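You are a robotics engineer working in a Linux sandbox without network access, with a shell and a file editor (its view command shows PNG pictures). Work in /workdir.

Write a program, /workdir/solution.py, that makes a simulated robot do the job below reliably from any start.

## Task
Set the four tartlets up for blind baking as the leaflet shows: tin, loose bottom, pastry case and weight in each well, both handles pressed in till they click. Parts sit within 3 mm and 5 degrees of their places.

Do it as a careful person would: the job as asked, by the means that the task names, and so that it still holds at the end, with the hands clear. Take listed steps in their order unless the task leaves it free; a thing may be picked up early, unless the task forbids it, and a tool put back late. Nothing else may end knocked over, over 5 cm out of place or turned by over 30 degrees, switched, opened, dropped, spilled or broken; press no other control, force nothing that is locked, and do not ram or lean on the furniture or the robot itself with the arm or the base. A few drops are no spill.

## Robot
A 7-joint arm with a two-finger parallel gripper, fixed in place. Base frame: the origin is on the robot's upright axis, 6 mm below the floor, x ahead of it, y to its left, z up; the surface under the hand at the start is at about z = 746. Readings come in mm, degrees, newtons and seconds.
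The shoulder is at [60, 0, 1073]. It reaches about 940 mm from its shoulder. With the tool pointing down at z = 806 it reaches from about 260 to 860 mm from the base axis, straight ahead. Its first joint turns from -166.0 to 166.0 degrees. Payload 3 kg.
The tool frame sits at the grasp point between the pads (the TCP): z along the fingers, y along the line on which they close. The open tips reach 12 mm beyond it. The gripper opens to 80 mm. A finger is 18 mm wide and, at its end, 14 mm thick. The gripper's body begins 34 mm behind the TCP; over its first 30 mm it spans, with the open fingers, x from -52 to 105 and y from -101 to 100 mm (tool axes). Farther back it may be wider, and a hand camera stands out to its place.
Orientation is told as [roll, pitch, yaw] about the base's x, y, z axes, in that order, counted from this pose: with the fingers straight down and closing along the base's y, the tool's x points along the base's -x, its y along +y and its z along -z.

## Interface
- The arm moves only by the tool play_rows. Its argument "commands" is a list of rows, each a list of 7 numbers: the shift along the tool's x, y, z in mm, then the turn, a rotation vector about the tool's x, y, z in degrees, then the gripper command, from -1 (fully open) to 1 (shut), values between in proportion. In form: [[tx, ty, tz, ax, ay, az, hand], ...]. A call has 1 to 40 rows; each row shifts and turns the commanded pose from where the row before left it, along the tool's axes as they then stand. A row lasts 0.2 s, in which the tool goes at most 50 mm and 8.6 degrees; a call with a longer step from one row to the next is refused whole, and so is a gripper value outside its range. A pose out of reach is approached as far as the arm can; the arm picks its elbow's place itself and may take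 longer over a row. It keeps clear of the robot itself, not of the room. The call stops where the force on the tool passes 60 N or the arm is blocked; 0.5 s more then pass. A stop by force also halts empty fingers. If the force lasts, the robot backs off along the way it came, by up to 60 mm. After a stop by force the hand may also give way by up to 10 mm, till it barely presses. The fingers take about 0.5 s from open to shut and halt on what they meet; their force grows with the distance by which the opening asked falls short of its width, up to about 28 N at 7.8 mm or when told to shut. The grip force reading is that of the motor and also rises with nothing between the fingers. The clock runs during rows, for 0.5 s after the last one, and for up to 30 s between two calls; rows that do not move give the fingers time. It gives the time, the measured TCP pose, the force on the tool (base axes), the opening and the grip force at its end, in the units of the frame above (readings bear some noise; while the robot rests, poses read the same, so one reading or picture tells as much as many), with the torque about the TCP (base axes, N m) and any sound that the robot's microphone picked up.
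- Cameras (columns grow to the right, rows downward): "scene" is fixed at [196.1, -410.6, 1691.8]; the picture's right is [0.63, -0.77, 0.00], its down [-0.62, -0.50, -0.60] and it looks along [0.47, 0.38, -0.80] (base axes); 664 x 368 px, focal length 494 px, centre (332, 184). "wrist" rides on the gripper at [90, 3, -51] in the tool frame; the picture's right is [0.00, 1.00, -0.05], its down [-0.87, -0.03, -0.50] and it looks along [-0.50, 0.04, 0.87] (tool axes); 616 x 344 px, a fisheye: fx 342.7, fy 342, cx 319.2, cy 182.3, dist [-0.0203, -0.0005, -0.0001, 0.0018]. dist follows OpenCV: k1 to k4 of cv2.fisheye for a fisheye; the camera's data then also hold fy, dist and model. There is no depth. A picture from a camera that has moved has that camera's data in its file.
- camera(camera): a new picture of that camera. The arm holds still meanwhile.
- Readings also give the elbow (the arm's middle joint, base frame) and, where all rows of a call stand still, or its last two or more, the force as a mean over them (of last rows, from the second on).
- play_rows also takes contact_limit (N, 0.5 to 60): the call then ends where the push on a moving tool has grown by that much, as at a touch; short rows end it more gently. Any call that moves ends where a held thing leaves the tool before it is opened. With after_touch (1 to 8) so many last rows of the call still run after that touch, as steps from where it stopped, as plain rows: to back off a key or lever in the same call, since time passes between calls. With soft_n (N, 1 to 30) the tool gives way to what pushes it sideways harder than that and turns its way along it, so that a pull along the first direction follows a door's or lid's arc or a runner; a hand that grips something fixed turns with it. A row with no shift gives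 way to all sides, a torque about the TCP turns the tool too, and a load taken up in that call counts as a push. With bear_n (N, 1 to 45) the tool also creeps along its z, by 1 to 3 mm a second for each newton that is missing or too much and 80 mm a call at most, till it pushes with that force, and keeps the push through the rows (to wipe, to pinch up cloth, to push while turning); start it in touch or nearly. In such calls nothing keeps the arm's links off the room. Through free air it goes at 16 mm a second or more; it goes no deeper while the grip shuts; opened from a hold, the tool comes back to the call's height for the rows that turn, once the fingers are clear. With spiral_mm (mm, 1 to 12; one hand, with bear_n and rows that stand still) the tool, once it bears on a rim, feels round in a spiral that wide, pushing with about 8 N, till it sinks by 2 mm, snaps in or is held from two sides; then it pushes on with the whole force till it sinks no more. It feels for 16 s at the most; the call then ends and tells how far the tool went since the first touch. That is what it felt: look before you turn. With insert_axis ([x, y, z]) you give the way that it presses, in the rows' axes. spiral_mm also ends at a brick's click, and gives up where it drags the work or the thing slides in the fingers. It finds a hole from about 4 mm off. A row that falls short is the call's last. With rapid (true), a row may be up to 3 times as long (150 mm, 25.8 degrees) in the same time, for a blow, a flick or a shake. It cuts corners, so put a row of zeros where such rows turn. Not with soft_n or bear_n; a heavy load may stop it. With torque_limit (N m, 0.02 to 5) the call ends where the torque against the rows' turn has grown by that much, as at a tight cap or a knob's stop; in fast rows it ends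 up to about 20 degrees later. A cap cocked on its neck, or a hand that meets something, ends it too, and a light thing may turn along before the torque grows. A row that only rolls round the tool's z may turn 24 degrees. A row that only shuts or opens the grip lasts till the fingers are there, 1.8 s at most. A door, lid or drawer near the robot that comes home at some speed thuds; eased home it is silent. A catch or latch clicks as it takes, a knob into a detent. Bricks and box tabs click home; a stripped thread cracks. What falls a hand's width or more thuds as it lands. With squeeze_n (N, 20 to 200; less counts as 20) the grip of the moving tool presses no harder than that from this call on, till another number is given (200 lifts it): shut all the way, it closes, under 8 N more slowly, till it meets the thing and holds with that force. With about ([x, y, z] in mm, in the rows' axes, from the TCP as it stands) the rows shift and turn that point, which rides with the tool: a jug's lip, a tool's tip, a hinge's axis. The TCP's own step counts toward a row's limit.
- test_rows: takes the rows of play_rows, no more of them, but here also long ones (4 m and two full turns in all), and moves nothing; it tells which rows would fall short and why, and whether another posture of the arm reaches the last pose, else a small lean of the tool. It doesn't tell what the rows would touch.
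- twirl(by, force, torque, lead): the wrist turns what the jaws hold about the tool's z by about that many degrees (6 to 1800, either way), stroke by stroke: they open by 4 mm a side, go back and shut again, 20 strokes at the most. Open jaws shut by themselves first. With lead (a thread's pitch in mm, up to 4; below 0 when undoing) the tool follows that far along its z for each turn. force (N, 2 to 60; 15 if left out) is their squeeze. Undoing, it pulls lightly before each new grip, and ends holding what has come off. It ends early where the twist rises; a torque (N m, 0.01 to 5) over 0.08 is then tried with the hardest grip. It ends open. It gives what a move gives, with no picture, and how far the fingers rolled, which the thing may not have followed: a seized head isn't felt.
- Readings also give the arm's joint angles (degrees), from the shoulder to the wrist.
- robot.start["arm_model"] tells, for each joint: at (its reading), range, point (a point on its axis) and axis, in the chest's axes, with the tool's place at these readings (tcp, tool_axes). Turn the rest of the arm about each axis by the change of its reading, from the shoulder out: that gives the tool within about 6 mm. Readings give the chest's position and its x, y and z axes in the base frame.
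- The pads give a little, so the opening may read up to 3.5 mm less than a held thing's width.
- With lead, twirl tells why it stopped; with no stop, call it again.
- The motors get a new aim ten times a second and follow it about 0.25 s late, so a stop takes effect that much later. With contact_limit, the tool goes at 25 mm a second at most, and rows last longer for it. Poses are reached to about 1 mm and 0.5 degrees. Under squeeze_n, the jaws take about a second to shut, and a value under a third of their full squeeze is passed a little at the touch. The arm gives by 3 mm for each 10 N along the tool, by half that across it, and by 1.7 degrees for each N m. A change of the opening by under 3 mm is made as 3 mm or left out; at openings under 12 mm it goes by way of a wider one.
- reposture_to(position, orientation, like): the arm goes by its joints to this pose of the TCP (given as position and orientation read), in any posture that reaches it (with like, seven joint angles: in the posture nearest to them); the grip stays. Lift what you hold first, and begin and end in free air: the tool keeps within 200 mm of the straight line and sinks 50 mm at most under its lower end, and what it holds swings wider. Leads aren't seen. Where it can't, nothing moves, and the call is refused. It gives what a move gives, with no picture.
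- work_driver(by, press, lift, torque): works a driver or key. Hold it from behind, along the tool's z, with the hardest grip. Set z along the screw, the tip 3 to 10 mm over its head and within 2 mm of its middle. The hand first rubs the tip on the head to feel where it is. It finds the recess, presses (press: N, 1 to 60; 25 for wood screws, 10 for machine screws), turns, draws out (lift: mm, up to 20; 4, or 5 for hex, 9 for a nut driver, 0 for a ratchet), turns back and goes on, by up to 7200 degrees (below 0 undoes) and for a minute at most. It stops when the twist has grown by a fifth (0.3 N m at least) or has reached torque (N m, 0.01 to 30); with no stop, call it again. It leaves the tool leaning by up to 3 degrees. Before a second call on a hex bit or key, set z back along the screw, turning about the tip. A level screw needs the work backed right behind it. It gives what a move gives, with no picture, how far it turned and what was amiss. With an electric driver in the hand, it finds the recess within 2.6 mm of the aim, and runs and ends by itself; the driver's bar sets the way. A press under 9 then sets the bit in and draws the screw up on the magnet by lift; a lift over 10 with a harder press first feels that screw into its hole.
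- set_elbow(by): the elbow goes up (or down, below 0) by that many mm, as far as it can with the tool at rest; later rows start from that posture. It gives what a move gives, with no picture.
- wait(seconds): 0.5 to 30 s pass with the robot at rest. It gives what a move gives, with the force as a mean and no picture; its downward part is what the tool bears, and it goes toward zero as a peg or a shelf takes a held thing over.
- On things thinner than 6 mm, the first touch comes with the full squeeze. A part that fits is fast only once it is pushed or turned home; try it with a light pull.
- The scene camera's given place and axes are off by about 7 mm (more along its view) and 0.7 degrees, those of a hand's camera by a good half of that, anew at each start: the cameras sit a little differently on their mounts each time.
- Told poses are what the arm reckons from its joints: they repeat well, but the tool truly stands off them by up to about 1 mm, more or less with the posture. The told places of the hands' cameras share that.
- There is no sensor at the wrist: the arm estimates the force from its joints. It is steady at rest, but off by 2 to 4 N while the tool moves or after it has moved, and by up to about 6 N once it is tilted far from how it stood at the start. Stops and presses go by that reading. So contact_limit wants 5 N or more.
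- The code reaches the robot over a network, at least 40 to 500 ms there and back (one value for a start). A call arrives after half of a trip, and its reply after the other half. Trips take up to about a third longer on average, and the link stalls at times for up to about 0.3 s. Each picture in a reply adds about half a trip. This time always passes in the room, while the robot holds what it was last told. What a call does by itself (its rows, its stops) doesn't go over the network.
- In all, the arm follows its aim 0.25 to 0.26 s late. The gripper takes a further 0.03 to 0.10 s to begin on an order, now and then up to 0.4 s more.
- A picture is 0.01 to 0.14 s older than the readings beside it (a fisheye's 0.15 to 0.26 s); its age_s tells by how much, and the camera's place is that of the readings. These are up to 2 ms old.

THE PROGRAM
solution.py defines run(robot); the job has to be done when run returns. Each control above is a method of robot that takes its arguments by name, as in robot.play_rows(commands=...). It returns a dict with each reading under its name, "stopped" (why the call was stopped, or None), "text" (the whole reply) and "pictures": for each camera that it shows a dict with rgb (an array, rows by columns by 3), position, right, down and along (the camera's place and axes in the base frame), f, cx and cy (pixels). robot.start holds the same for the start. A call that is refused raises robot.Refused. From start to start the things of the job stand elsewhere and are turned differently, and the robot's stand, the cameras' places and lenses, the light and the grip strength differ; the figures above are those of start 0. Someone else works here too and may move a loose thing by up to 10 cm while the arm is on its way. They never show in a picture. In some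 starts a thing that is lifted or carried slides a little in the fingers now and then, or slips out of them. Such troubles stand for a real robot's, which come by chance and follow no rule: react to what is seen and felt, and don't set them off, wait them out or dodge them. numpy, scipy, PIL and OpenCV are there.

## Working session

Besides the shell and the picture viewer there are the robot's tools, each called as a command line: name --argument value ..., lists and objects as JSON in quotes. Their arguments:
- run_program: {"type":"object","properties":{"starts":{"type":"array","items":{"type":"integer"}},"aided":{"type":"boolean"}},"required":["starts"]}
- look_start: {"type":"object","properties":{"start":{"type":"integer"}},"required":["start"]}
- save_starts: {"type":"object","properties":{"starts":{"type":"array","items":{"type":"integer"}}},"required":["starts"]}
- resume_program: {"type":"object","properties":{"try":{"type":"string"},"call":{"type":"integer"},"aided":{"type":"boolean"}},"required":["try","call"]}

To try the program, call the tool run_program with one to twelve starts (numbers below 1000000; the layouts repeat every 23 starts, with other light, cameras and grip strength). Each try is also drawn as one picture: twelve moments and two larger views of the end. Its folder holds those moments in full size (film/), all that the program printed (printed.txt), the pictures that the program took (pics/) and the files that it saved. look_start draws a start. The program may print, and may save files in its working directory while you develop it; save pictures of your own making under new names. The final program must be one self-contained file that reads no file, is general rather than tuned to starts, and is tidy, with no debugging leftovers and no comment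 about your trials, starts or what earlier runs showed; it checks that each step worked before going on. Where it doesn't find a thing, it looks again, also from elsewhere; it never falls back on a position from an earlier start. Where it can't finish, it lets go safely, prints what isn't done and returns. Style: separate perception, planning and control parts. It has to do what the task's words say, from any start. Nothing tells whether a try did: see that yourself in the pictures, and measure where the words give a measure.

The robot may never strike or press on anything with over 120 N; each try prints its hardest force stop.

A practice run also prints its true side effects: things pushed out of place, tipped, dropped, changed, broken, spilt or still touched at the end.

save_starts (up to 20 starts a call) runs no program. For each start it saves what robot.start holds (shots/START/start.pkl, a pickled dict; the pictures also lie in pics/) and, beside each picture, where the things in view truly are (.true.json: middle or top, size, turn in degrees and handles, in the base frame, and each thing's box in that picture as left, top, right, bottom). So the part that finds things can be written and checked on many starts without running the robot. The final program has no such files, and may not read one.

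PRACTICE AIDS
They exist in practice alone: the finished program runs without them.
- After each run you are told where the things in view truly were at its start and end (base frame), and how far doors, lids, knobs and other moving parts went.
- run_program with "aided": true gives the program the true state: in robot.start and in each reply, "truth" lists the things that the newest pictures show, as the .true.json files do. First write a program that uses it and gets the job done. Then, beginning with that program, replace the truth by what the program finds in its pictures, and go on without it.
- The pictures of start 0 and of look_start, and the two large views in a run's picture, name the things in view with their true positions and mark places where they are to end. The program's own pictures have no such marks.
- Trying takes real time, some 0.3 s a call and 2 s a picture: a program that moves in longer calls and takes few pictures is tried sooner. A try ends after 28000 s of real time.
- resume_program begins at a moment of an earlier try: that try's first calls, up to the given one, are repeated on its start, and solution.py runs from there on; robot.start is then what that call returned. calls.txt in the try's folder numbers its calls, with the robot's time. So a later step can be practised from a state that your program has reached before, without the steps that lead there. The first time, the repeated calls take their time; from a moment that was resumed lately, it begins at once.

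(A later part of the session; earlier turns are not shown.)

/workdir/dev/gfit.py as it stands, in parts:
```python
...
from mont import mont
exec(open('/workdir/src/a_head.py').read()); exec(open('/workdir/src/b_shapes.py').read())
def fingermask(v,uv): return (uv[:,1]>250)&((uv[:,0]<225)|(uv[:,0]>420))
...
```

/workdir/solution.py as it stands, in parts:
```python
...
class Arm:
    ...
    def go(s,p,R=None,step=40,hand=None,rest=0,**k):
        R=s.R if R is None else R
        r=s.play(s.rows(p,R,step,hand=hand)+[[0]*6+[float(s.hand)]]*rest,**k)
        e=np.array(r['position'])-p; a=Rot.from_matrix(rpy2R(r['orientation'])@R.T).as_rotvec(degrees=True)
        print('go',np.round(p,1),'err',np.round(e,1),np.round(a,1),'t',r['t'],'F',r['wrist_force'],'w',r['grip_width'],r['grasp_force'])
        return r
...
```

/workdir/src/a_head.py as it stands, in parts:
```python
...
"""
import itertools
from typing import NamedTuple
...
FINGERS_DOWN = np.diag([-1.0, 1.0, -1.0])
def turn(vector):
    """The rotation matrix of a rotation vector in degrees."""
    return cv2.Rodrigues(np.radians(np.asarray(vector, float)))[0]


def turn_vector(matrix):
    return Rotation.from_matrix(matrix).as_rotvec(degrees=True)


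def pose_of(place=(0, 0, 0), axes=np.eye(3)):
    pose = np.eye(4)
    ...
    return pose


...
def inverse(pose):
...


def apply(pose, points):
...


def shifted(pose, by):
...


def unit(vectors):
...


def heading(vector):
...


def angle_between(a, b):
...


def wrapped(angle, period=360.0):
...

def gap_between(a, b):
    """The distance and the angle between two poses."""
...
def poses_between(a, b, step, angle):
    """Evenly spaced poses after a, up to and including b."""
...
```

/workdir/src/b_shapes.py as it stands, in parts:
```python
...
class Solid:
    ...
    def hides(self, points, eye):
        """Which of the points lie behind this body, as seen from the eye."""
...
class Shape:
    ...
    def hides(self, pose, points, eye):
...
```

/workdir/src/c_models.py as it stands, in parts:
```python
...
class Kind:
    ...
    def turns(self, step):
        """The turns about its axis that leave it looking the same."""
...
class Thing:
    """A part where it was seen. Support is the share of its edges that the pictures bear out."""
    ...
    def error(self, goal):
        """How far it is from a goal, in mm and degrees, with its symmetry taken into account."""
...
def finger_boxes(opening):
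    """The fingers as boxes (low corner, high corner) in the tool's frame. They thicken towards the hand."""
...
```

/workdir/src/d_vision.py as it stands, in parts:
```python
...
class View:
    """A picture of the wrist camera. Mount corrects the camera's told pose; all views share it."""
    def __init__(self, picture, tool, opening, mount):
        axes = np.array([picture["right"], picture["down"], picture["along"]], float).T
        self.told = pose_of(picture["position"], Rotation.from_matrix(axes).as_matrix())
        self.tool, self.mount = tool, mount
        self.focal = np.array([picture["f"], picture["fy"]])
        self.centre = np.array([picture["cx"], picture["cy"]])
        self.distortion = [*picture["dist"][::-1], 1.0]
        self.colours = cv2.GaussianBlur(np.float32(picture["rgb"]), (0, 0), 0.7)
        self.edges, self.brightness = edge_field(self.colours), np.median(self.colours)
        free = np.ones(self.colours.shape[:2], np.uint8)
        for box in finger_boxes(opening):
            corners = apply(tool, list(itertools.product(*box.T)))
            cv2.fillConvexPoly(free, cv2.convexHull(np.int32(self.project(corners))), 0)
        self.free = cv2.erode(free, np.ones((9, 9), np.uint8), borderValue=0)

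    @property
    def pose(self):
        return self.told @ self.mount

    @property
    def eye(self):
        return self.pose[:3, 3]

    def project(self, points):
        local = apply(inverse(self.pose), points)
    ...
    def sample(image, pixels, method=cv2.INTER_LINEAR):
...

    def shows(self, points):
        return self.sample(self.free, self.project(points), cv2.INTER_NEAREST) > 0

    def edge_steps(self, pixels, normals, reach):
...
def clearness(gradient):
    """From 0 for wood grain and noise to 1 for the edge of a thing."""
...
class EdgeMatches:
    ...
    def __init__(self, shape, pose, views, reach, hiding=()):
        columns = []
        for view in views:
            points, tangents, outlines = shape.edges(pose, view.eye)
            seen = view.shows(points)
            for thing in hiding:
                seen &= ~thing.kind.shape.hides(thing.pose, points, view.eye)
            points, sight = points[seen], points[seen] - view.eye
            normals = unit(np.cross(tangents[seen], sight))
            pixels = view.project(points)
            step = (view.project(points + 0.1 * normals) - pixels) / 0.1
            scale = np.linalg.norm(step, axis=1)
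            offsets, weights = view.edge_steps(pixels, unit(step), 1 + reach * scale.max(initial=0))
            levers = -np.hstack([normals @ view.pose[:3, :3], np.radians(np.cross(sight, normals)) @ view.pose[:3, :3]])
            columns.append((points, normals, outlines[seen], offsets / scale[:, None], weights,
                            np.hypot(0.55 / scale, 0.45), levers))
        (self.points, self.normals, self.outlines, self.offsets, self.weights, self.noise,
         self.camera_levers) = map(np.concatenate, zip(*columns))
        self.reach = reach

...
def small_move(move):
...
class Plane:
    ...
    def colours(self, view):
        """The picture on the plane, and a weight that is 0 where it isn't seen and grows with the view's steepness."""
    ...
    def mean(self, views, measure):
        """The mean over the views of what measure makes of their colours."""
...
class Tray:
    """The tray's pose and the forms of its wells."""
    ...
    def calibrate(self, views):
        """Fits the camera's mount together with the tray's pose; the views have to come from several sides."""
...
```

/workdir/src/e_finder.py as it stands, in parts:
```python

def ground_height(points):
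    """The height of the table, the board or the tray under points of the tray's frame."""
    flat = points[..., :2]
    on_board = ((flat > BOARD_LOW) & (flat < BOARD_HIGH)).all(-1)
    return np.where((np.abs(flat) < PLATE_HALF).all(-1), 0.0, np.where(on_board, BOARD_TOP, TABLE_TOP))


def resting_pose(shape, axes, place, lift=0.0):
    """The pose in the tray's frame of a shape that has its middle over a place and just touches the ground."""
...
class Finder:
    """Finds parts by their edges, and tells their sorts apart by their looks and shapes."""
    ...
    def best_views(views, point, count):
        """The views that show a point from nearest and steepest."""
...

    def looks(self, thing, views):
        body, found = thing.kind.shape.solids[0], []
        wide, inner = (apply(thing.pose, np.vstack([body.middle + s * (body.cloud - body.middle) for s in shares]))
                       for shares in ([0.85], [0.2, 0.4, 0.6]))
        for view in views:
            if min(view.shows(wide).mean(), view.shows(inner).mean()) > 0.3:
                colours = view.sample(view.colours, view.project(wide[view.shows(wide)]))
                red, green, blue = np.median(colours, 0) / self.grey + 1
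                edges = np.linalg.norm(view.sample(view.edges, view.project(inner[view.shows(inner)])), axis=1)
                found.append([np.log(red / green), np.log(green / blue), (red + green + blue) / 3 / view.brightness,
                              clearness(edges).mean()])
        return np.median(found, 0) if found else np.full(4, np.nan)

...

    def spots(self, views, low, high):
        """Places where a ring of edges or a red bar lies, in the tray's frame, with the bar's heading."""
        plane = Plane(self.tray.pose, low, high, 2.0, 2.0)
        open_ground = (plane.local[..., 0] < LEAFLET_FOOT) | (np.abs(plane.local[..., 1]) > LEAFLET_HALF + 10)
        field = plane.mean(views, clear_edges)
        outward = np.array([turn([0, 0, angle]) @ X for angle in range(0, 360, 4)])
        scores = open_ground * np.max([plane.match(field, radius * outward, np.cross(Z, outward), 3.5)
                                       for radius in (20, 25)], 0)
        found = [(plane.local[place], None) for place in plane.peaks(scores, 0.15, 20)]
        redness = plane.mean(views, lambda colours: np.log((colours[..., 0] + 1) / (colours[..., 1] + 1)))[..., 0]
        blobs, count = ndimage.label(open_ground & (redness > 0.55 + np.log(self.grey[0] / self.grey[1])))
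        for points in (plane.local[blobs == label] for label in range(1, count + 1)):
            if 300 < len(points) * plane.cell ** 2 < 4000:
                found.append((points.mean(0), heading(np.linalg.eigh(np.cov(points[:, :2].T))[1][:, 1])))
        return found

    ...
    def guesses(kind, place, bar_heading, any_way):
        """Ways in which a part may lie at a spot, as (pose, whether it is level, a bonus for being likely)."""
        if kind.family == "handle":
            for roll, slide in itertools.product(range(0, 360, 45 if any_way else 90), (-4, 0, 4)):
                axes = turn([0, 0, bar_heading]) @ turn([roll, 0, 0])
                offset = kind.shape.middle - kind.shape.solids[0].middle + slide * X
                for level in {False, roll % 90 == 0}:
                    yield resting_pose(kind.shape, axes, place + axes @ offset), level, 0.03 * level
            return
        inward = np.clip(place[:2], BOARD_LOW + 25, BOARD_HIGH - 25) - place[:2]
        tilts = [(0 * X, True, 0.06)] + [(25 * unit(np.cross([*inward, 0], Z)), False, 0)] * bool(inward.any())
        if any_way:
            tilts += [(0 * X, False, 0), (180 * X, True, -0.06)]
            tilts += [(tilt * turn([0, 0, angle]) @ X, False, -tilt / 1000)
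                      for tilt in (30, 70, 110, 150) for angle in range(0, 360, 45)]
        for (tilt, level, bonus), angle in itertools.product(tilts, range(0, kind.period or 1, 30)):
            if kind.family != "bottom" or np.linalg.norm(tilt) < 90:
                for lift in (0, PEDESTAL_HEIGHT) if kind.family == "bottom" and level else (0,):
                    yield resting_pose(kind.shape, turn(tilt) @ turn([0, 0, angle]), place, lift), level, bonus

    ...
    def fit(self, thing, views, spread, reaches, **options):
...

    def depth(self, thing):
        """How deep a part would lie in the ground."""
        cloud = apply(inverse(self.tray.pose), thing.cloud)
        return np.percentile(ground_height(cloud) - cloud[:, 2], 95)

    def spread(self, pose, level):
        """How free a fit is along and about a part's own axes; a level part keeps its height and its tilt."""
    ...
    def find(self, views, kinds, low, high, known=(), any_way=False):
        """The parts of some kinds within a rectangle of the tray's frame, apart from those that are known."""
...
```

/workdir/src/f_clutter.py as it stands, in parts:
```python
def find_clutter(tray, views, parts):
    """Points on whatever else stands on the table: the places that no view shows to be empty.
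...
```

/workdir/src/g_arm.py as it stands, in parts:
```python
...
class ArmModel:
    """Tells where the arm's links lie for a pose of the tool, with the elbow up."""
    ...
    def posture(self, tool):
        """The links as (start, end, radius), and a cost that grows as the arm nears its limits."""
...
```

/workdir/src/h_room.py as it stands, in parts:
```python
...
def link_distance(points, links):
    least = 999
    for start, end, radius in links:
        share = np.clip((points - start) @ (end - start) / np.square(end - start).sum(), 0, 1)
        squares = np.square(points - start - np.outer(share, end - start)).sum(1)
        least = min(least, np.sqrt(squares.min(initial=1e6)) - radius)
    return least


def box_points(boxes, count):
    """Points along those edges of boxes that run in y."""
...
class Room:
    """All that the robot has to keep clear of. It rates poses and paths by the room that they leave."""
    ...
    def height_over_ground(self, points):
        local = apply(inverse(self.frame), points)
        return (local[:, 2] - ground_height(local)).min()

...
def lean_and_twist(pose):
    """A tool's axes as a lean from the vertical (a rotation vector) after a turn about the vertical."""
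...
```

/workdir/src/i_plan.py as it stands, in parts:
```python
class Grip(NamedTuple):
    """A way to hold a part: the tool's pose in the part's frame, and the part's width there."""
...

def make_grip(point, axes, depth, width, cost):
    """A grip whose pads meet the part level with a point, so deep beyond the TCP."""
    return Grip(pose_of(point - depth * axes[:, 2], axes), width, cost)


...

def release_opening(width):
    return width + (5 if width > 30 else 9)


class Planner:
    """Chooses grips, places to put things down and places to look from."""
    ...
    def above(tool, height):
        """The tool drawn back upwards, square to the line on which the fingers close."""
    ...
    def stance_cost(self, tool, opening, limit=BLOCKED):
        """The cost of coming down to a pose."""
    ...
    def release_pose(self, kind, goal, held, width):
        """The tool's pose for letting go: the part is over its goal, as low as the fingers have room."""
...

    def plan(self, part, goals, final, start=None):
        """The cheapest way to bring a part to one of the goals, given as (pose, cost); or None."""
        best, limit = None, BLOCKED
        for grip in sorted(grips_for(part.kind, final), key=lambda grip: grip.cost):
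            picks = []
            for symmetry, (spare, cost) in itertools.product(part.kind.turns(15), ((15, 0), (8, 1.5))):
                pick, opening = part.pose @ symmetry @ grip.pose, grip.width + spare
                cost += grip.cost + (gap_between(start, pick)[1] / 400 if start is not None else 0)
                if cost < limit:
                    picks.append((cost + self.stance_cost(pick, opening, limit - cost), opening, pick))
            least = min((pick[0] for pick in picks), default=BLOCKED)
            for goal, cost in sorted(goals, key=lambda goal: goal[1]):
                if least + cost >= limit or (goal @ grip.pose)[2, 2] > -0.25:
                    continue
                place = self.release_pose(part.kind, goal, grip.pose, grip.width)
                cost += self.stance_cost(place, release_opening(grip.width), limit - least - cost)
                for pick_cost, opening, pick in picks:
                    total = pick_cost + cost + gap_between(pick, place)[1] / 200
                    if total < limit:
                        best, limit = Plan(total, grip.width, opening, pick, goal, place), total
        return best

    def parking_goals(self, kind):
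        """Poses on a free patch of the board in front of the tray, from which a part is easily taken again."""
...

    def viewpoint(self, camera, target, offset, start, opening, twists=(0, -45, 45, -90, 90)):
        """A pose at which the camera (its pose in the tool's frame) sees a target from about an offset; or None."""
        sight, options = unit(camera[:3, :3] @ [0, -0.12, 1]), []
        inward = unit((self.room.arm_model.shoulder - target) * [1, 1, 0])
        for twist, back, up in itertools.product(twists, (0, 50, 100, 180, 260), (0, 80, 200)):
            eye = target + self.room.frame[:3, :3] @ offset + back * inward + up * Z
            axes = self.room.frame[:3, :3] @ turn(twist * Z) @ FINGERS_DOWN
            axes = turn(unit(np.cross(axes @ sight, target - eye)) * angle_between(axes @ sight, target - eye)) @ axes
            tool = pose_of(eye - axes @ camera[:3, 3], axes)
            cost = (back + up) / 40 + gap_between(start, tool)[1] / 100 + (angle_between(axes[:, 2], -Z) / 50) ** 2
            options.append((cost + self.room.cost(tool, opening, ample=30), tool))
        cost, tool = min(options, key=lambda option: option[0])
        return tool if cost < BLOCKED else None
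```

```bash
cd /workdir && python3 - <<'E'
s=open('src/i_plan.py').read()
old=s[s.index('def make_grip('):s.index('def release_opening(')]
new='''@functools.cache
def grips_for(kind, final):
    """The ways to hold a part, the best first. For its final move a handle is held by a leg, to be stood up."""
    def grip(point, axes, depth, cost):
        """The pads meet the part at a point, so deep beyond the TCP."""
        pose = pose_of(point - depth * axes[:, 2], axes)
        x, y, z = apply(inverse(pose), kind.shape.cloud).T
        return Grip(pose, 2 * np.abs(y[(np.abs(x) < 8) & (np.abs(y) < 40) & (z < 12)]).max(), cost)

    if kind.family == "handle":
        flat = np.array([Z, -X, -Y]).T
        grips = [grip([leg, 0, 27], turn(tilt * X) @ flat, 7.5, abs(tilt - 25) / 5 + 3 * (not final))
                 for leg in LEG_SPACING for tilt in (20, 25)]
        if not final:
            grips += [grip([leg, 0, 14], turn(tilt * X) @ flat @ turn(spin * Z), 7.5, 4)
                      for leg in LEG_SPACING for tilt in (-22, -35, -50) for spin in (0, 180)]
            grips += [grip([slide, 0, 49], turn(pitch * Z) @ flat @ turn(spin * Z), 6, (abs(slide) + abs(pitch)) / 10)
                      for slide in (0, -15, 15) for pitch in (0, -20, 20) for spin in (-90, 90)]
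    else:
        height, depth = {"tin": (18.2, 4), "bottom": (0.75, 8), "case": (19.7, 6.5), "weight": (30, 2)}[kind.family]
        pitches = [*range(-50, 51, 10), *(() if final else (-155, -90, -70, 70, 90, 155))]
        skews = {0: 0, 45: 4, -20: 6, 20: 6} if kind.period and not final else {0: 0}
        grips = [grip(height * Z, turn(skew * Z) @ turn(pitch * Y) @ FINGERS_DOWN, depth, cost + abs(pitch / 10) ** 1.3)
                 for pitch in pitches for skew, cost in skews.items()]
    return sorted(grips, key=lambda grip: grip.cost)


'''
s=s.replace(old,new).replace('for grip in sorted(grips_for(part.kind, final), key=lambda grip: grip.cost):','for grip in grips_for(part.kind, final):')
old=s[s.index('            picks = []'):s.index('            least = min(')]
s=s.replace(old,'            picks = list(self.picks(part, grip, start, limit))\n')
s=s.replace('''    def plan(self, part, goals, final, start=None):''','''    def picks(self, part, grip, start, limit):
        """The ways to take a part with a grip, as (cost, opening, the tool's pose)."""
        for symmetry, (spare, cost) in itertools.product(part.kind.turns(15), ((15, 0), (8, 1.5))):
            pick, opening = part.pose @ symmetry @ grip.pose, min(80.0, grip.width + spare)
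            cost += grip.cost + gap_between(start, pick)[1] / 400
            if cost < limit:
                tips = apply(pick, box_points(np.vstack([finger_boxes(opening), finger_boxes(grip.width)]), 2))
                rise = np.clip(2.5 - self.room.height_over_ground(tips), 0, 3)
                pick = self.above(pick, rise)
                yield cost + rise + self.stance_cost(pick, opening, limit - cost), opening, pick

    def plan(self, part, goals, final, start):''')
old=s[s.index('    def viewpoint('):]
new='''    def viewpoint(self, camera, target, offset, start, opening, twists):
        """A pose at which the camera sees a target from about an offset (in the tray's axes); or None."""
        axes, options = self.room.frame[:3, :3], []
        inward = unit((self.room.arm_model.shoulder - target) * [1, 1, 0])
        for twist, back, up in itertools.product(twists, (0, -60, 50, 100, 180, 260), (0, 80, 200)):
            tool = aimed(camera, target + axes @ offset + back * inward + up * Z, target, heading(axes[:, 0]) + twist)
            cost = (abs(back) + up) / 40 + gap_between(start, tool)[1] / 100 + (angle_between(tool[:3, 2], -Z) / 50) ** 2
            options.append((cost + self.room.cost(tool, opening, ample=30), tool))
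        cost, tool = min(options, key=lambda option: option[0])
        return tool if cost < 40 else None


def aimed(camera, eye, target, twist=0):
    """The tool's pose that puts the camera (its pose in the tool's frame) at eye, with a target clear of the fingers."""
    axes = turn(twist * Z) @ FINGERS_DOWN
    sight, wanted = axes @ camera[:3, :3] @ [0, -0.08, 1], np.subtract(target, eye)
    axes = turn(unit(np.cross(sight, wanted)) * angle_between(sight, wanted)) @ axes
    return pose_of(eye - axes @ camera[:3, 3], axes)
'''
open('src/i_plan.py','w').write(s.replace(old,new))
s=open('src/a_head.py').read(); open('src/a_head.py','w').write(s.replace('import itertools','import functools\nimport itertools'))
s=open('src/d_vision.py').read()
old=s[s.index('        free = np.ones('):s.index('    @property\n    def pose')]
new='''        self.free = self.clear_of_fingers()

    def clear_of_fingers(self):
        free = np.ones(self.colours.shape[:2], np.uint8)
        for box in finger_boxes(self.opening):
            corners = apply(self.tool, list(itertools.product(*box.T)))
            cv2.fillConvexPoly(free, cv2.convexHull(np.int32(self.project(corners))), 0)
        return cv2.erode(free, np.ones((9, 9), np.uint8), borderValue=0)

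'''
s=s.replace(old,new).replace('self.tool, self.mount = tool, mount','self.tool, self.opening, self.mount = tool, opening, mount')
open('src/d_vision.py','w').write(s)
s=open('src/e_finder.py').read()
s=s.replace('''def ground_height(points):
    """The height of the table, the board or the tray under points of the tray's frame."""
    flat = points[..., :2]
    on_board = ((flat > BOARD_LOW) & (flat < BOARD_HIGH)).all(-1)
    return np.where((np.abs(flat) < PLATE_HALF).all(-1),''','''def ground_height(points, margin=0):
    """The height of the table, the board or the tray under points of the tray's frame."""
    flat = points[..., :2]
    on_board = ((flat > BOARD_LOW - margin) & (flat < BOARD_HIGH + margin)).all(-1)
    return np.where((np.abs(flat) < PLATE_HALF + margin).all(-1),''')
old=s[s.index('    def looks(self'):s.index('    def spots(')]
new='''    def looks(self, thing, views, hiding=()):
        body, found = thing.kind.shape.solids[0], []
        samples = [apply(thing.pose, np.vstack([body.middle + s * (body.cloud[::step] - body.middle) for s in shares]))
                   for shares, step in (([0.85], 2), ([0.2, 0.4, 0.6], 3))]
        for view in views:
            wide, inner = (view.project(points[view.shows(points, hiding)]) for points in samples)
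            if min(len(wide), len(inner)) > 10:
                red, green, blue = np.median(view.sample(view.colours, wide), 0) / self.grey + 1
                found.append([np.log(red / green), np.log(green / blue), (red + green + blue) / 3 / view.brightness,
                              clearness(np.linalg.norm(view.sample(view.edges, inner), axis=1)).mean()])
        return np.median(found, 0) if found else np.full(4, np.nan)

    def looks_right(self, thing, views, hiding=()):
        return all(low <= value <= high
                   for value, (low, high) in zip(self.looks(thing, views, hiding), self.LOOKS[thing.kind.family]))

'''
s=s.replace(old,new)
s=s.replace('''    def depth(self, thing):''','''    def refit(self, thing, views, others):
        """A part as new views show it near its last pose, or None if it isn't there."""
        hiding = [other for other in others if np.linalg.norm(other.middle - thing.middle) < 90]
        level = np.abs(thing.pose[2, :3]).max() > np.cos(np.radians(3))
        fits = [self.fit(thing, views, self.spread(thing.pose, stays_level), (4, 2, 1.5), hiding=hiding)
                for stays_level in (level, False)]
        best = fits[int(fits[1].support > fits[0].support + 0.1)]
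        return best if best.support > self.LEAST_SUPPORT and self.looks_right(best, views, hiding) else None

    def in_hand(self, thing, view):
        """A held part as a view shows it, or None. It may have slid or turned between the pads."""
        starts = [view.tool @ small_move(move) @ inverse(view.tool) @ thing.pose for move in np.vstack(
            [np.zeros(6)] + [sign * np.diag([5, 0, 5, 0, 15, 20])[[0, 2, 4, 5]] for sign in (1, -1)])]
        fits = [self.fit(Thing(thing.kind, pose), [view], [3, 0.5, 3, 3, 10, 10], (4, 2, 1), frame=view.tool)
                for pose in starts]
        best = max(fits, key=lambda fit: fit.support + 0.08 * (fit is fits[0]))
        return best if best.support > 0.4 and self.looks_right(best, [view]) else None

    def depth(self, thing):''')
s=s.replace('roll % 90 == 0}:\n                    yield resting_pose(kind.shape, axes, place + axes @ offset), level, 0.03 * level','roll % 90 == 0}:\n                    yield resting_pose(kind.shape, axes, place + axes @ offset), level, 0.06 * level')
open('src/e_finder.py','w').write(s)
s=open('src/d_vision.py').read()
s=s.replace('''    def shows(self, points):
        return self.sample(self.free, self.project(points), cv2.INTER_NEAREST) > 0
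''','''    def shows(self, points, hiding=()):
        """Which points are in the picture, and behind neither the fingers nor the hiding things."""
        seen = self.sample(self.free, self.project(points), cv2.INTER_NEAREST) > 0
        for thing in hiding:
            seen &= ~thing.kind.shape.hides(thing.pose, points, self.eye)
        return seen
''').replace('''            seen = view.shows(points)
            for thing in hiding:
                seen &= ~thing.kind.shape.hides(thing.pose, points, view.eye)
''','''            seen = view.shows(points, hiding)
''')
open('src/d_vision.py','w').write(s)
s=open('src/h_room.py').read(); open('src/h_room.py','w').write(s.replace('ground_height(local))','ground_height(local, 2))'))
E
cat > src/j_control.py <<'E'


# ======================================================================================================
# Control
# ======================================================================================================

class Setback(Exception):
    """A step didn't work out."""


class Arm:
    """Moves the robot. Every move is counted from the measured pose, so errors don't add up."""

    TOUCH = 7.0

    def __init__(self, robot):
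        self.robot, self.reply, self.mount = robot, robot.start, np.eye(4)
        self.opening = self.width
        self.told_camera = inverse(self.pose) @ self.view(robot.start).told

    @property
    def pose(self):
        axes = Rotation.from_euler("xyz", self.reply["orientation"], degrees=True).as_matrix()
        return pose_of(self.reply["position"], axes @ FINGERS_DOWN)

    @property
    def width(self):
        return self.reply["grip_width"]

    @property
    def camera(self):
        return self.told_camera @ self.mount

    def view(self, reply):
        return View(reply["pictures"]["wrist"], self.pose, self.width, self.mount)

    def look(self):
        return self.view(self.robot.camera(camera="wrist"))

    def follow(self, poses, **options):
        """Goes through poses, one a row; tells whether it got to the end."""
        hand = float(np.clip(1 - self.opening / 40, -1, 1))
        steps = [inverse(a) @ b for a, b in itertools.pairwise([self.pose, *poses])]
        rows = [[*step[:3, 3].tolist(), *turn_vector(step[:3, :3]).tolist(), hand] for step in steps]
        for first in range(0, len(rows), 40):
            self.reply = self.robot.play_rows(commands=rows[first:first + 40], **options)
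            if self.reply["stopped"]:
                return False
        return True

    def move(self, target, **options):
        return self.follow(poses_between(self.pose, target, 40, 8), **options)

    def feel(self, target):
        """Moves slowly and stops at a touch; tells whether it got there."""
        return self.move(target, contact_limit=self.TOUCH)

    def settle(self, target, within=0.7):
        """Moves to a near pose and corrects what is left over."""
        for _ in range(3):
            distance, angle = gap_between(self.pose, target)
            if distance > within or angle > within / 2:
                self.feel(target)
        if max(gap_between(self.pose, target)) > 3:
            raise Setback("the hand fell short of a pose")

    def set_opening(self, opening):
        self.opening = opening
        self.follow([self.pose])

    def press(self, most):
        """Presses down harder and harder until something clicks or the force is reached; tells whether it clicked."""
        for _ in range(30):
            self.move(shifted(self.pose, -2 * Z))
            if any(sound in self.reply["text"].partition("heard")[2] for sound in ("snap", "click")):
                return True
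            if self.reply["stopped"] or self.reply["wrist_force"][2] > most:
                break
        return False
E
cat > src/k_job.py <<'E'


# ======================================================================================================
# The job
# ======================================================================================================

class Slot(NamedTuple):
    kind: Kind
    pose: np.ndarray

    def takes(self, part):
        distance, angle = part.error(self.pose)
        return part.kind is self.kind and distance < 2.5 and angle < 4.5


class Bench:
    """Knows where everything is, and sends the camera round to keep that knowledge fresh."""

    ROUGH_TABLE_HEIGHT, SURVEY_HEIGHT = 746.0, 1215.0
    WHOLE_AREA = (-330, -520), (220, 520)

    def __init__(self, arm, arm_model):
        self.arm, self.arm_model = arm, arm_model
        self.tray = self.finder = None
        self.parts, self.slots, self.pedestals, self.clutter = [], [], [], np.zeros((0, 3))

    def others(self, part):
        return [other for other in self.parts if other is not part]

    def is_seated(self, part):
        return any(slot.takes(part) for slot in self.slots)

    def open_slots(self):
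        return [slot for slot in self.slots if not any(slot.takes(part) for part in self.parts)]

    def missing(self, kind):
        return sum(slot.kind is kind for slot in self.slots) - sum(part.kind is kind for part in self.parts)

    def planner(self, without=None):
        return Planner(Room(self.arm_model, self.tray, self.clutter, self.pedestals, self.others(without)))

    def travel(self, target, held=None):
        """Goes to a pose by a clear way. Held is the part in the fingers."""
        load = []
        if held:
            cloud = apply(inverse(self.arm.pose), held.cloud)
            load.append((cloud.min(0), cloud.max(0)))
        path = self.planner(held).room.path(self.arm.pose, target, max(self.arm.opening, self.arm.width), load)
        if path is None:
            raise Setback("no clear way")
        if not self.arm.follow(path):
            raise Setback(self.arm.reply["stopped"])

    def look_at(self, target, offset, twists=(0, -45, 45, -90, 90)):
        """A list with a new view of a point from about an offset, or an empty one if there is no room for it."""
        tool = self.planner().viewpoint(self.arm.camera, target, offset, self.arm.pose, self.arm.width, twists)
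        if tool is None:
            return []
        self.travel(tool)
        return [self.arm.look()]

    def look_round(self, target, height=200):
        offsets = height * np.array([(-0.1, -0.45, 1), (-0.5, 0, 1), (-0.1, 0.45, 1)])
        return [view for offset in offsets for view in self.look_at(target, offset)]

    def look_from_above(self, frame, sights):
        """Views from high over everything; a sight is the camera's place and its target's, as x and y of a frame."""
        views = []
        for eye, target in sights:
            eye, target = apply(frame, [*eye, 0]), apply(frame, [*target, 0])
            eye[2], target[2] = self.SURVEY_HEIGHT, self.ROUGH_TABLE_HEIGHT
            while self.arm_model.posture(tool := aimed(self.arm.camera, eye, target))[1] > 1 and eye[0] > 300:
                eye[:2] *= 0.97
            self.arm.move(shifted(self.arm.pose, max(0, tool[2, 3] - self.arm.pose[2, 3]) * Z))
            self.arm.move(tool)
            views.append(self.arm.look())
        return views

    def find_tray(self):
        side = np.copysign(1, self.arm.pose[1, 3])
        views = self.look_from_above(np.eye(4), [((300, y), (340, y)) for y in side * np.linspace(480, -480, 6)])
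        for eye, target in ((520, 680), (450, 560), (560, 800)):
            side = -side
            row = self.look_from_above(np.eye(4), [((eye, y), (target, y)) for y in side * np.linspace(400, -400, 5)])
            tray = Tray.find(row, self.ROUGH_TABLE_HEIGHT - TABLE_TOP)
            if tray.support > 0.3:
                return tray, views + row
        raise Setback("the tray wasn't found")

    def survey(self):
        """Finds the tray, calibrates the camera on it, and finds the parts and whatever else stands about."""
        tray, views = self.find_tray()
        side = np.copysign(1, self.arm.pose[1, 3])
        views += self.look_from_above(tray.pose, np.array([
            [(-40, 400), (60, 480)], [(-110, 300), (-300, 300)], [(-110, 0), (-300, 0)],
            [(-110, -300), (-300, -300)], [(-40, -400), (60, -480)]]) * [1, side])
        self.tray, self.clutter = tray, find_clutter(tray, views, [])
        for twist, offset in ((0, (10, 0, 240)), (-75, (-30, 110, 210)), (-75, (-55, 190, 170)),
                              (0, (-115, 0, 180)), (90, (0, -200, 165)), (90, (0, -40, 235))):
            views += self.look_at(tray.pose[:3, 3], offset, (twist, 0.7 * twist))
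        tray.calibrate(Finder.best_views(views, tray.pose[:3, 3], 9))
        for view in views:
            view.free = view.clear_of_fingers()
        self.finder = Finder(tray, views)
        places = [*zip(tray.forms, WELLS), *(("", (0, y)) for y in HANDLE_SIDES)]
        self.slots = [Slot(kind, tray.pose @ pose_of([*place, kind.seat]))
                      for kind in KINDS for form, place in places if form == kind.form]
        views += self.scan_board(270)
        self.add_found(views, *self.WHOLE_AREA)
        self.clutter = find_clutter(tray, views, self.parts)
        self.pedestals = [apply(inverse(tray.pose), part.middle)[:2] for part in self.parts if part.kind.family == "bottom"]

    def scan_board(self, height):
        targets = [(-130, 290), (60, 320), (50, 190), (-150, 0), (50, -190), (60, -320), (-130, -290)]
        return [view for target in targets
                for view in self.look_at(apply(self.tray.pose, [*target, 0]), (-50, 0, height), (0, -30, 30))]

    def add_found(self, views, low, high):
        """Looks for the missing parts in a rectangle of the tray's frame; tells whether all are known then."""
        for any_way in (False, True):
            kinds = [kind for kind in KINDS if self.missing(kind) > 0]
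            known = [part for part in self.parts if any(part.kind.family == kind.family for kind in kinds)]
            for part in self.finder.find(views, kinds, low, high, known, any_way) if kinds and views else ():
                if self.missing(part.kind) > 0:
                    self.parts.append(part)
        return not any(self.missing(kind) > 0 for kind in KINDS)

    def search(self, around):
        """Looks for the missing parts, first near a point and then all over the board."""
        place = apply(inverse(self.tray.pose), around)[:2]
        views = self.look_round(apply(self.tray.pose, [*place, 0]), 260)
        if not self.add_found(views, place - 150, place + 150):
            self.add_found(views + self.scan_board(330), *self.WHOLE_AREA)

    def lose(self, part):
        self.parts.remove(part)
        self.search(part.middle)

    def confirm(self, part, views):
        """Updates a part's pose from new views; tells whether it was still there."""
        seen = self.finder.refit(part, views, self.others(part)) if views else None
        if seen:
            part.pose, part.support = seen.pose, seen.support
        return bool(seen)

    def examine(self, part):
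        """Looks at a part from several sides, and for it if it has gone."""
        if not self.confirm(part, self.look_round(part.middle, 170)):
            self.lose(part)


class Job:
    """Works through the leaflet's steps."""

    STEPS = ["tin", "bottom", "case", "weight", "handle"]
    MOST_MOVES = 60

    def __init__(self, robot):
        self.arm = Arm(robot)
        self.bench = Bench(self.arm, ArmModel(robot.start))
        self.clicked, self.failures = set(), collections.Counter()

    def run(self):
        self.bench.survey()
        for _ in range(self.MOST_MOVES):
            if not self.undone():
                break
            try:
                self.advance()
            except Setback as setback:
                print(f"Trying again: {setback}")

    def undone(self):
        unpressed = [part for part in self.bench.parts if part.kind.family == "handle" and part not in self.clicked]
        return ([f"{slot.kind.name} not in place" for slot in self.bench.open_slots()]
                + ["handle not clicked in" for part in unpressed if self.bench.is_seated(part)])

    def advance(self):
        """Does the next thing that the leaflet asks for. Square parts go first: their grip needs more room."""
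        bench = self.bench
        for part in bench.parts:
            if part.kind.family == "handle" and part not in self.clicked and bench.is_seated(part):
                return self.press_in(part)
        family = min((slot.kind.family for slot in bench.open_slots()), key=self.STEPS.index)
        loose = [part for part in bench.parts if part.kind.family == family and not bench.is_seated(part)]
        if not loose:
            return bench.search(bench.tray.pose[:3, 3])
        part = min(loose, key=lambda part: (self.failures[part], part.kind.form != "square",
                                            np.linalg.norm(part.middle - bench.tray.pose[:3, 3])))
        self.failures[part] += 1
        self.transfer(part)
        self.failures[part] -= 1

    def plan(self, part):
        """A plan that takes a part to its place, or else to a patch of board from where that is easier."""
        planner, start = self.bench.planner(part), self.arm.pose
        goals = [(slot.pose @ symmetry, np.linalg.norm(slot.pose[:3, 3] - part.middle) / 100)
                 for slot in self.bench.open_slots() if slot.kind is part.kind for symmetry in part.kind.turns(15)]
        direct = planner.plan(part, goals, True, start)
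        if direct and direct.cost < 15:
            return direct
        stops = planner.parking_goals(part.kind)
        if part.kind.family == "handle":
            onward = [planner.plan(Thing(part.kind, goal), goals, True, start) for goal, _ in stops[::2]]
            stops = [(goal, cost + onward[k // 2].cost) for k, (goal, cost) in enumerate(stops) if onward[k // 2]]
        parking = planner.plan(part, stops, False, start)
        if not direct and not parking:
            raise Setback(f"no room to take the {part.kind.name}")
        return parking if parking and (not direct or parking.cost + 10 < direct.cost) else direct

    def transfer(self, part):
        plan = self.approach(part)
        held = self.take(part, plan)
        try:
            self.carry(part, plan, held)
        except Setback:
            part.pose = self.arm.pose @ held
            if self.holds(plan):
                self.set_aside(part, plan, held)
            else:
                self.bench.lose(part)
            raise

    def approach(self, part):
        """Brings the open hand over a part and checks that the part is where the plan takes it to be."""
        arm, bench = self.arm, self.bench
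        plan = self.plan(part)
        arm.opening, views, planned = plan.opening, [], part.pose
        if part.pose[2, 2] < 0.998:
            twist = lean_and_twist(inverse(bench.tray.pose) @ plan.pick)[1]
            views = bench.look_at(part.middle, (0, 0, 190), (twist, twist - 40, twist + 40))
        bench.travel(Planner.above(plan.pick, Planner.HOVER))
        if not bench.confirm(part, views + [arm.look()]):
            bench.examine(part)
            raise Setback(f"the {part.kind.name} isn't where it was")
        if max(gap_between(planned, part.pose)) > 5:
            raise Setback(f"the {part.kind.name} lies differently")
        return plan._replace(pick=part.pose @ inverse(planned) @ plan.pick)

    def holds(self, plan):
        return self.arm.reply["grasp_force"] > 0.5 and self.arm.width > max(3.0, plan.width - 14)

    def take(self, part, plan):
        """Grips a part and gives its pose in the tool's frame. Pastry is only pinched lightly."""
        arm = self.arm
        arm.settle(Planner.above(plan.pick, 25))
        arm.feel(plan.pick)
        arrived = gap_between(arm.pose, plan.pick)[0] < 3
        if arrived:
            arm.set_opening(plan.width - 3.5 if part.kind.family == "case" else max(0.0, plan.width - 20))
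        if not arrived or not self.holds(plan):
            arm.set_opening(plan.opening)
            arm.move(Planner.above(plan.pick, Planner.HOVER))
            self.bench.examine(part)
            raise Setback(f"the {part.kind.name} wasn't gripped")
        held = inverse(arm.pose) @ part.pose
        return shifted(held, ((inverse(plan.pick) @ part.pose)[1, 3] - held[1, 3]) * Y)

    def carry(self, part, plan, held):
        """Brings a gripped part over its goal, sees how it sits in the fingers, and puts it down."""
        arm, bench = self.arm, self.bench
        arm.follow(poses_between(arm.pose, Planner.above(arm.pose, 30), 15, 8))
        part.pose = arm.pose @ held
        if self.holds(plan):
            bench.travel(Planner.above(plan.place, 35), part)
        part.pose = arm.pose @ held
        seen = bench.finder.in_hand(part, arm.look()) if self.holds(plan) else None
        if not seen:
            raise Setback(f"the {part.kind.name} slipped")
        held = inverse(arm.pose) @ seen.pose
        self.put_down(part, plan, held)

    def put_down(self, part, plan, held):
        arm, bench = self.arm, self.bench
        planner = bench.planner(part)
        place = planner.release_pose(part.kind, plan.goal, inverse(held), plan.width)
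        arm.settle(shifted(place, 16 * Z), 0.4 if part.kind.family == "handle" else 0.7)
        arm.feel(place)
        arm.set_opening(release_opening(plan.width))
        if place[2, 2] > -0.6:
            arm.move(arm.pose @ pose_of(-30 * Z))
        arm.move(Planner.above(arm.pose, Planner.HOVER))
        part.pose = plan.goal
        if not (bench.confirm(part, [arm.look()]) and bench.is_seated(part)):
            bench.examine(part)

    def set_aside(self, part, plan, held):
        pass

    def press_in(self, handle):
        """Presses on the middle of a handle's bar with the shut fingers."""
        arm, planner = self.arm, self.bench.planner(handle)
        top = apply(handle.pose, [0, 0, handle.kind.shape.cloud[:, 2].max() + 12])
        tool = min((pose_of(top, self.bench.tray.pose[:3, :3] @ turn(twist * Z) @ FINGERS_DOWN) for twist in (0, 90, -90)),
                   key=lambda pose: planner.stance_cost(pose, 0))
        arm.opening = 0.0
        self.bench.travel(shifted(tool, 35 * Z))
        arm.settle(shifted(tool, 8 * Z))
        arm.feel(shifted(tool, -4 * Z))
        clicked = arm.press(50)
        arm.move(shifted(arm.pose, 70 * Z))
        if not clicked:
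            self.bench.examine(handle)
            raise Setback("the handle didn't click")
        self.clicked.add(handle)

    def withdraw(self):
        if self.bench.tray:
            self.bench.travel(self.bench.tray.pose @ pose_of([-110, 0, 260], FINGERS_DOWN))


def run(robot):
    job = Job(robot)
    try:
        job.run()
        job.withdraw()
    except (Setback, robot.Refused) as reason:
        print(f"Stopped: {reason}")
    print("Not done: " + "; ".join(job.undone()) if job.undone() else "Done.")
E
sed -i 's/^import functools$/import collections\nimport functools/' src/a_head.py
cat > dev/shim.py <<'E'


# ---------------- DEV SHIM ----------------
import pickle, time, contextlib, traceback, sys
np.set_printoptions(precision=1, suppress=True, linewidth=200)
_S = dict(job=None, pics=[], truth=[], states=[])
def _loc(p):
    j = _S['job']; return (inverse(j.bench.tray.pose) @ p) if j and j.bench.tray else p
def _tool(p):
    p = _loc(p); l, t = lean_and_twist(p); return f"{p[:3,3]} lean {np.linalg.norm(l):.0f} tw {t:.0f}"
def _th(t):
    if t is None: return 'None'
    p = _loc(t.pose); return f"<{t.kind.name} {apply(p,t.kind.shape.middle)} tilt {angle_between(p[:3,2],Z):.1f} yaw {heading(p[:3,0]):.1f} s{t.support:.2f}>"
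def _tr(t):
    if t is None: return ''
    c = [x for x in _S['truth'] if t.kind.family == ('bottom' if 'bottom' in x['name'] else x['name'].split()[-1])]
    if not c: return ''
    x = min(c, key=lambda x: np.linalg.norm(t.middle - x['centre']))
    return f"ERR {t.middle - x['centre']} tilt {x['tilt']} dyaw {wrapped(heading(t.pose[:3,0]) - x['yaw'], t.kind.period or .01):.0f}"
def _wrap(cls, name, after=None, before=None):
    f = getattr(cls, name)
    def g(self, *a, **k):
        if before: before(self, *a, **k)
        r = f(self, *a, **k)
        if after: after(self, r, *a, **k)
        return r
    setattr(cls, name, g)
def _state(tag):
    b = _S['job'].bench
    if b.tray: _S['states'].append(dict(tag=tag, npic=len(_S['pics']), tray=(b.tray.pose, b.tray.forms), mount=b.arm.mount.copy(), clutter=b.clutter, ped=b.pedestals, parts=[(p.kind.name, p.pose, p.support) for p in b.parts], pose=b.arm.pose, camera=b.arm.camera))
def _view(self, v, reply):
    v.n = len(_S['pics']); _S['truth'] = reply.get('truth', [])
    p = dict(reply['pictures']['wrist']); p['rgb'] = cv2.imencode('.png', np.asarray(p['rgb']))[1]
    _S['pics'].append((p, v.tool, v.opening, _S['truth'])); print('    pic', v.n)
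def _follow(self, r, poses, **k):
    x = self.reply; d = gap_between(self.pose, poses[-1]); h = x['text'].partition('heard')[2].split('\n')[0]
    _S['truth'] = x.get('truth', _S['truth'])
    print(f"    t{x['t']:.0f} n{len(poses)} {_tool(self.pose)} e{d[0]:.1f}/{d[1]:.1f} F{x['wrist_force']} w{x['grip_width']} g{x['grasp_force']}", 'feel' if k else '', ('STOP ' + x['stopped'][:90]) if x['stopped'] else '', 'HEARD' + h if h else '')
_wrap(Arm, 'view', _view); _wrap(Arm, 'follow', _follow)
_wrap(Job, '__init__', lambda s, r, *a: _S.update(job=s))
def _sv(b, r):
    print('SURVEY', b.tray.pose[:3, 3], b.tray.support, b.arm.mount[:3, 3], len(b.parts), len(b.clutter), 'cpu', time.process_time())
    for p in b.parts: print('  ', _th(p))
    _state('survey')
    if SURVEY_ONLY: raise Setback('survey only')
_wrap(Bench, 'survey', _sv)
_wrap(Job, 'plan', lambda s, r, p, *a: print(f"  plan cost {r.cost:.1f} w{r.width:.1f} o{r.opening:.0f} pick {_tool(r.pick)} place {_tool(r.place)}"), lambda s, p, *a: (print('PART', _th(p)), _state('plan ' + p.kind.name)))
_wrap(Finder, 'refit', lambda s, r, t, v, o: print('  refit', [x.n for x in v], _th(t), '->', _th(r), _tr(r or t), '' if r else s.looks(t, v) * 10))
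_wrap(Finder, 'in_hand', lambda s, r, t, v, *a: print('  inhand', v.n, _th(r), ((inverse(v.tool) @ r.pose @ inverse(t.pose) @ v.tool)[:3, 3], turn_vector((inverse(v.tool) @ r.pose @ inverse(t.pose) @ v.tool)[:3, :3])) if r else s.looks(t, [v]) * 10, _tr(r or t)))
_wrap(Finder, 'find', lambda s, r, v, k, *a: print('  FIND', [x.n for x in v][:9], [x.name for x in k][:3], [_th(t) + _tr(t) for t in r] if len(r) < 6 else len(r)))
_run = run
def run(robot):
    _S['start'] = {k: v for k, v in robot.start.items() if k != 'pictures'}
    with open('out.txt', 'w') as f, contextlib.redirect_stdout(f):
        try: _run(robot)
        except Exception: print('CRASH', traceback.format_exc())
        _state('end')
    pickle.dump({k: _S[k] for k in ('pics', 'states', 'start')}, open('log.pkl', 'wb'))
    L = open('out.txt').read().splitlines()
    print(len(_S['pics']), 'pics cpu %.0f' % time.process_time(), [l[14:70] for l in L if l.startswith('Trying')][:6], [l for l in L if l][-1][:200])
E
cat > dev/mk.sh <<'E'
#!/bin/bash
# mk.sh final | dev | survey
cd /workdir; cat src/*.py > solution.py
[ "$1" = final ] && exit
cat dev/shim.py >> solution.py
[ "$1" = survey ] && echo "SURVEY_ONLY = True" >> solution.py || echo "SURVEY_ONLY = False" >> solution.py
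[ -n "$2" ] && cat $2 >> solution.py
python3 -c "import ast;ast.parse(open('/workdir/solution.py').read())"
E
chmod +x dev/mk.sh; dev/mk.sh dev; df -h /workdir | tail -1
```

```text
/dev/vda        252G  1.9G   80G   3% /
```

run_program --starts '[1]' --aided true

```text
start 1: the program ran to its end; ended at 383 s after 207 calls; force stops 0; side effects: tt bottom3 was dropped, not set down; picture: runs/008_start1/film.png
truly, at the start (base frame, mm): round tartlet tin middle [675.0, 267.0, 764.0], turned -105.0 degrees; round tin bottom middle [694.0, 335.0, 767.0], turned 86.0 degrees; round pastry case middle [768.0, 258.0, 765.0], turned -174.0 degrees; round pie weight middle [596.0, -183.0, 773.0], turned -10.0 degrees; square tartlet tin middle [703.0, -114.0, 764.0], turned 167.0 degrees; square tin bottom middle [679.0, 424.0, 767.0], turned 131.0 degrees; square pastry case middle [822.0, -84.0, 765.0], turned 105.0 degrees; square pie weight middle [740.0, -178.0, 773.0], turned -41.0 degrees; square tartlet tin middle [773.0, 340.0, 764.0], turned 38.0 degrees; square tin bottom middle [601.0, 236.0, 767.0], turned 104.0 degrees; square pastry case middle [810.0, -281.0, 765.0], turned -83.0 degrees; square pie weight middle [602.0, -42.0, 773.0], turned 59.0 degrees; round tartlet tin middle [823.0, -202.0, 764.0], turned 43.0 degrees; round tin bottom middle [599.0, 326.0, 767.0], turned 117.0 degrees; round pastry case middle [752.0, 445.0, 765.0], turned 127.0 degrees; round pie weight middle [744.0, -256.0, 773.0], turned -95.0 degrees
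truly, at the end (base frame, mm): round tartlet tin middle [761.0, 119.0, 771.0], turned -59.0 degrees; round tin bottom middle [761.0, 119.0, 764.0], turned 41.0 degrees; round pastry case middle [768.0, 258.0, 765.0], turned -174.0 degrees; round pie weight middle [596.0, -183.0, 773.0], turned -10.0 degrees; square tartlet tin middle [767.0, 40.0, 771.0], turned -176.0 degrees; square tin bottom middle [771.0, 38.0, 768.0], turned 90.0 degrees; square pastry case middle [822.0, -84.0, 765.0], turned 105.0 degrees; square pie weight middle [740.0, -178.0, 773.0], turned -41.0 degrees; square tartlet tin middle [683.0, 112.0, 771.0], turned 94.0 degrees; square tin bottom middle [679.0, 110.0, 768.0], turned 97.0 degrees; square pastry case middle [810.0, -281.0, 765.0], turned -83.0 degrees; square pie weight middle [602.0, -42.0, 773.0], turned 59.0 degrees; round tartlet tin middle [689.0, 35.0, 771.0], turned 88.0 degrees; round tin bottom middle [689.0, 35.0, 764.0], turned 72.0 degrees; round pastry case middle [752.0, 445.0, 765.0], turned 127.0 degrees; round pie weight middle [744.0, -256.0, 773.0], turned -95.0 degrees
66 pics cpu 105 ['the square bottom slipped', 'the square bottom slipped', "the square bottom isn't where it was", 'no room to take the square bottom', 'no room to take the square bottom', "the square bottom isn't where it was"] Not done: round case not in place; round case not in place; round weight not in place; round weight not in place; square bottom not in place; square bottom not in place; square case not in place; squa
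```

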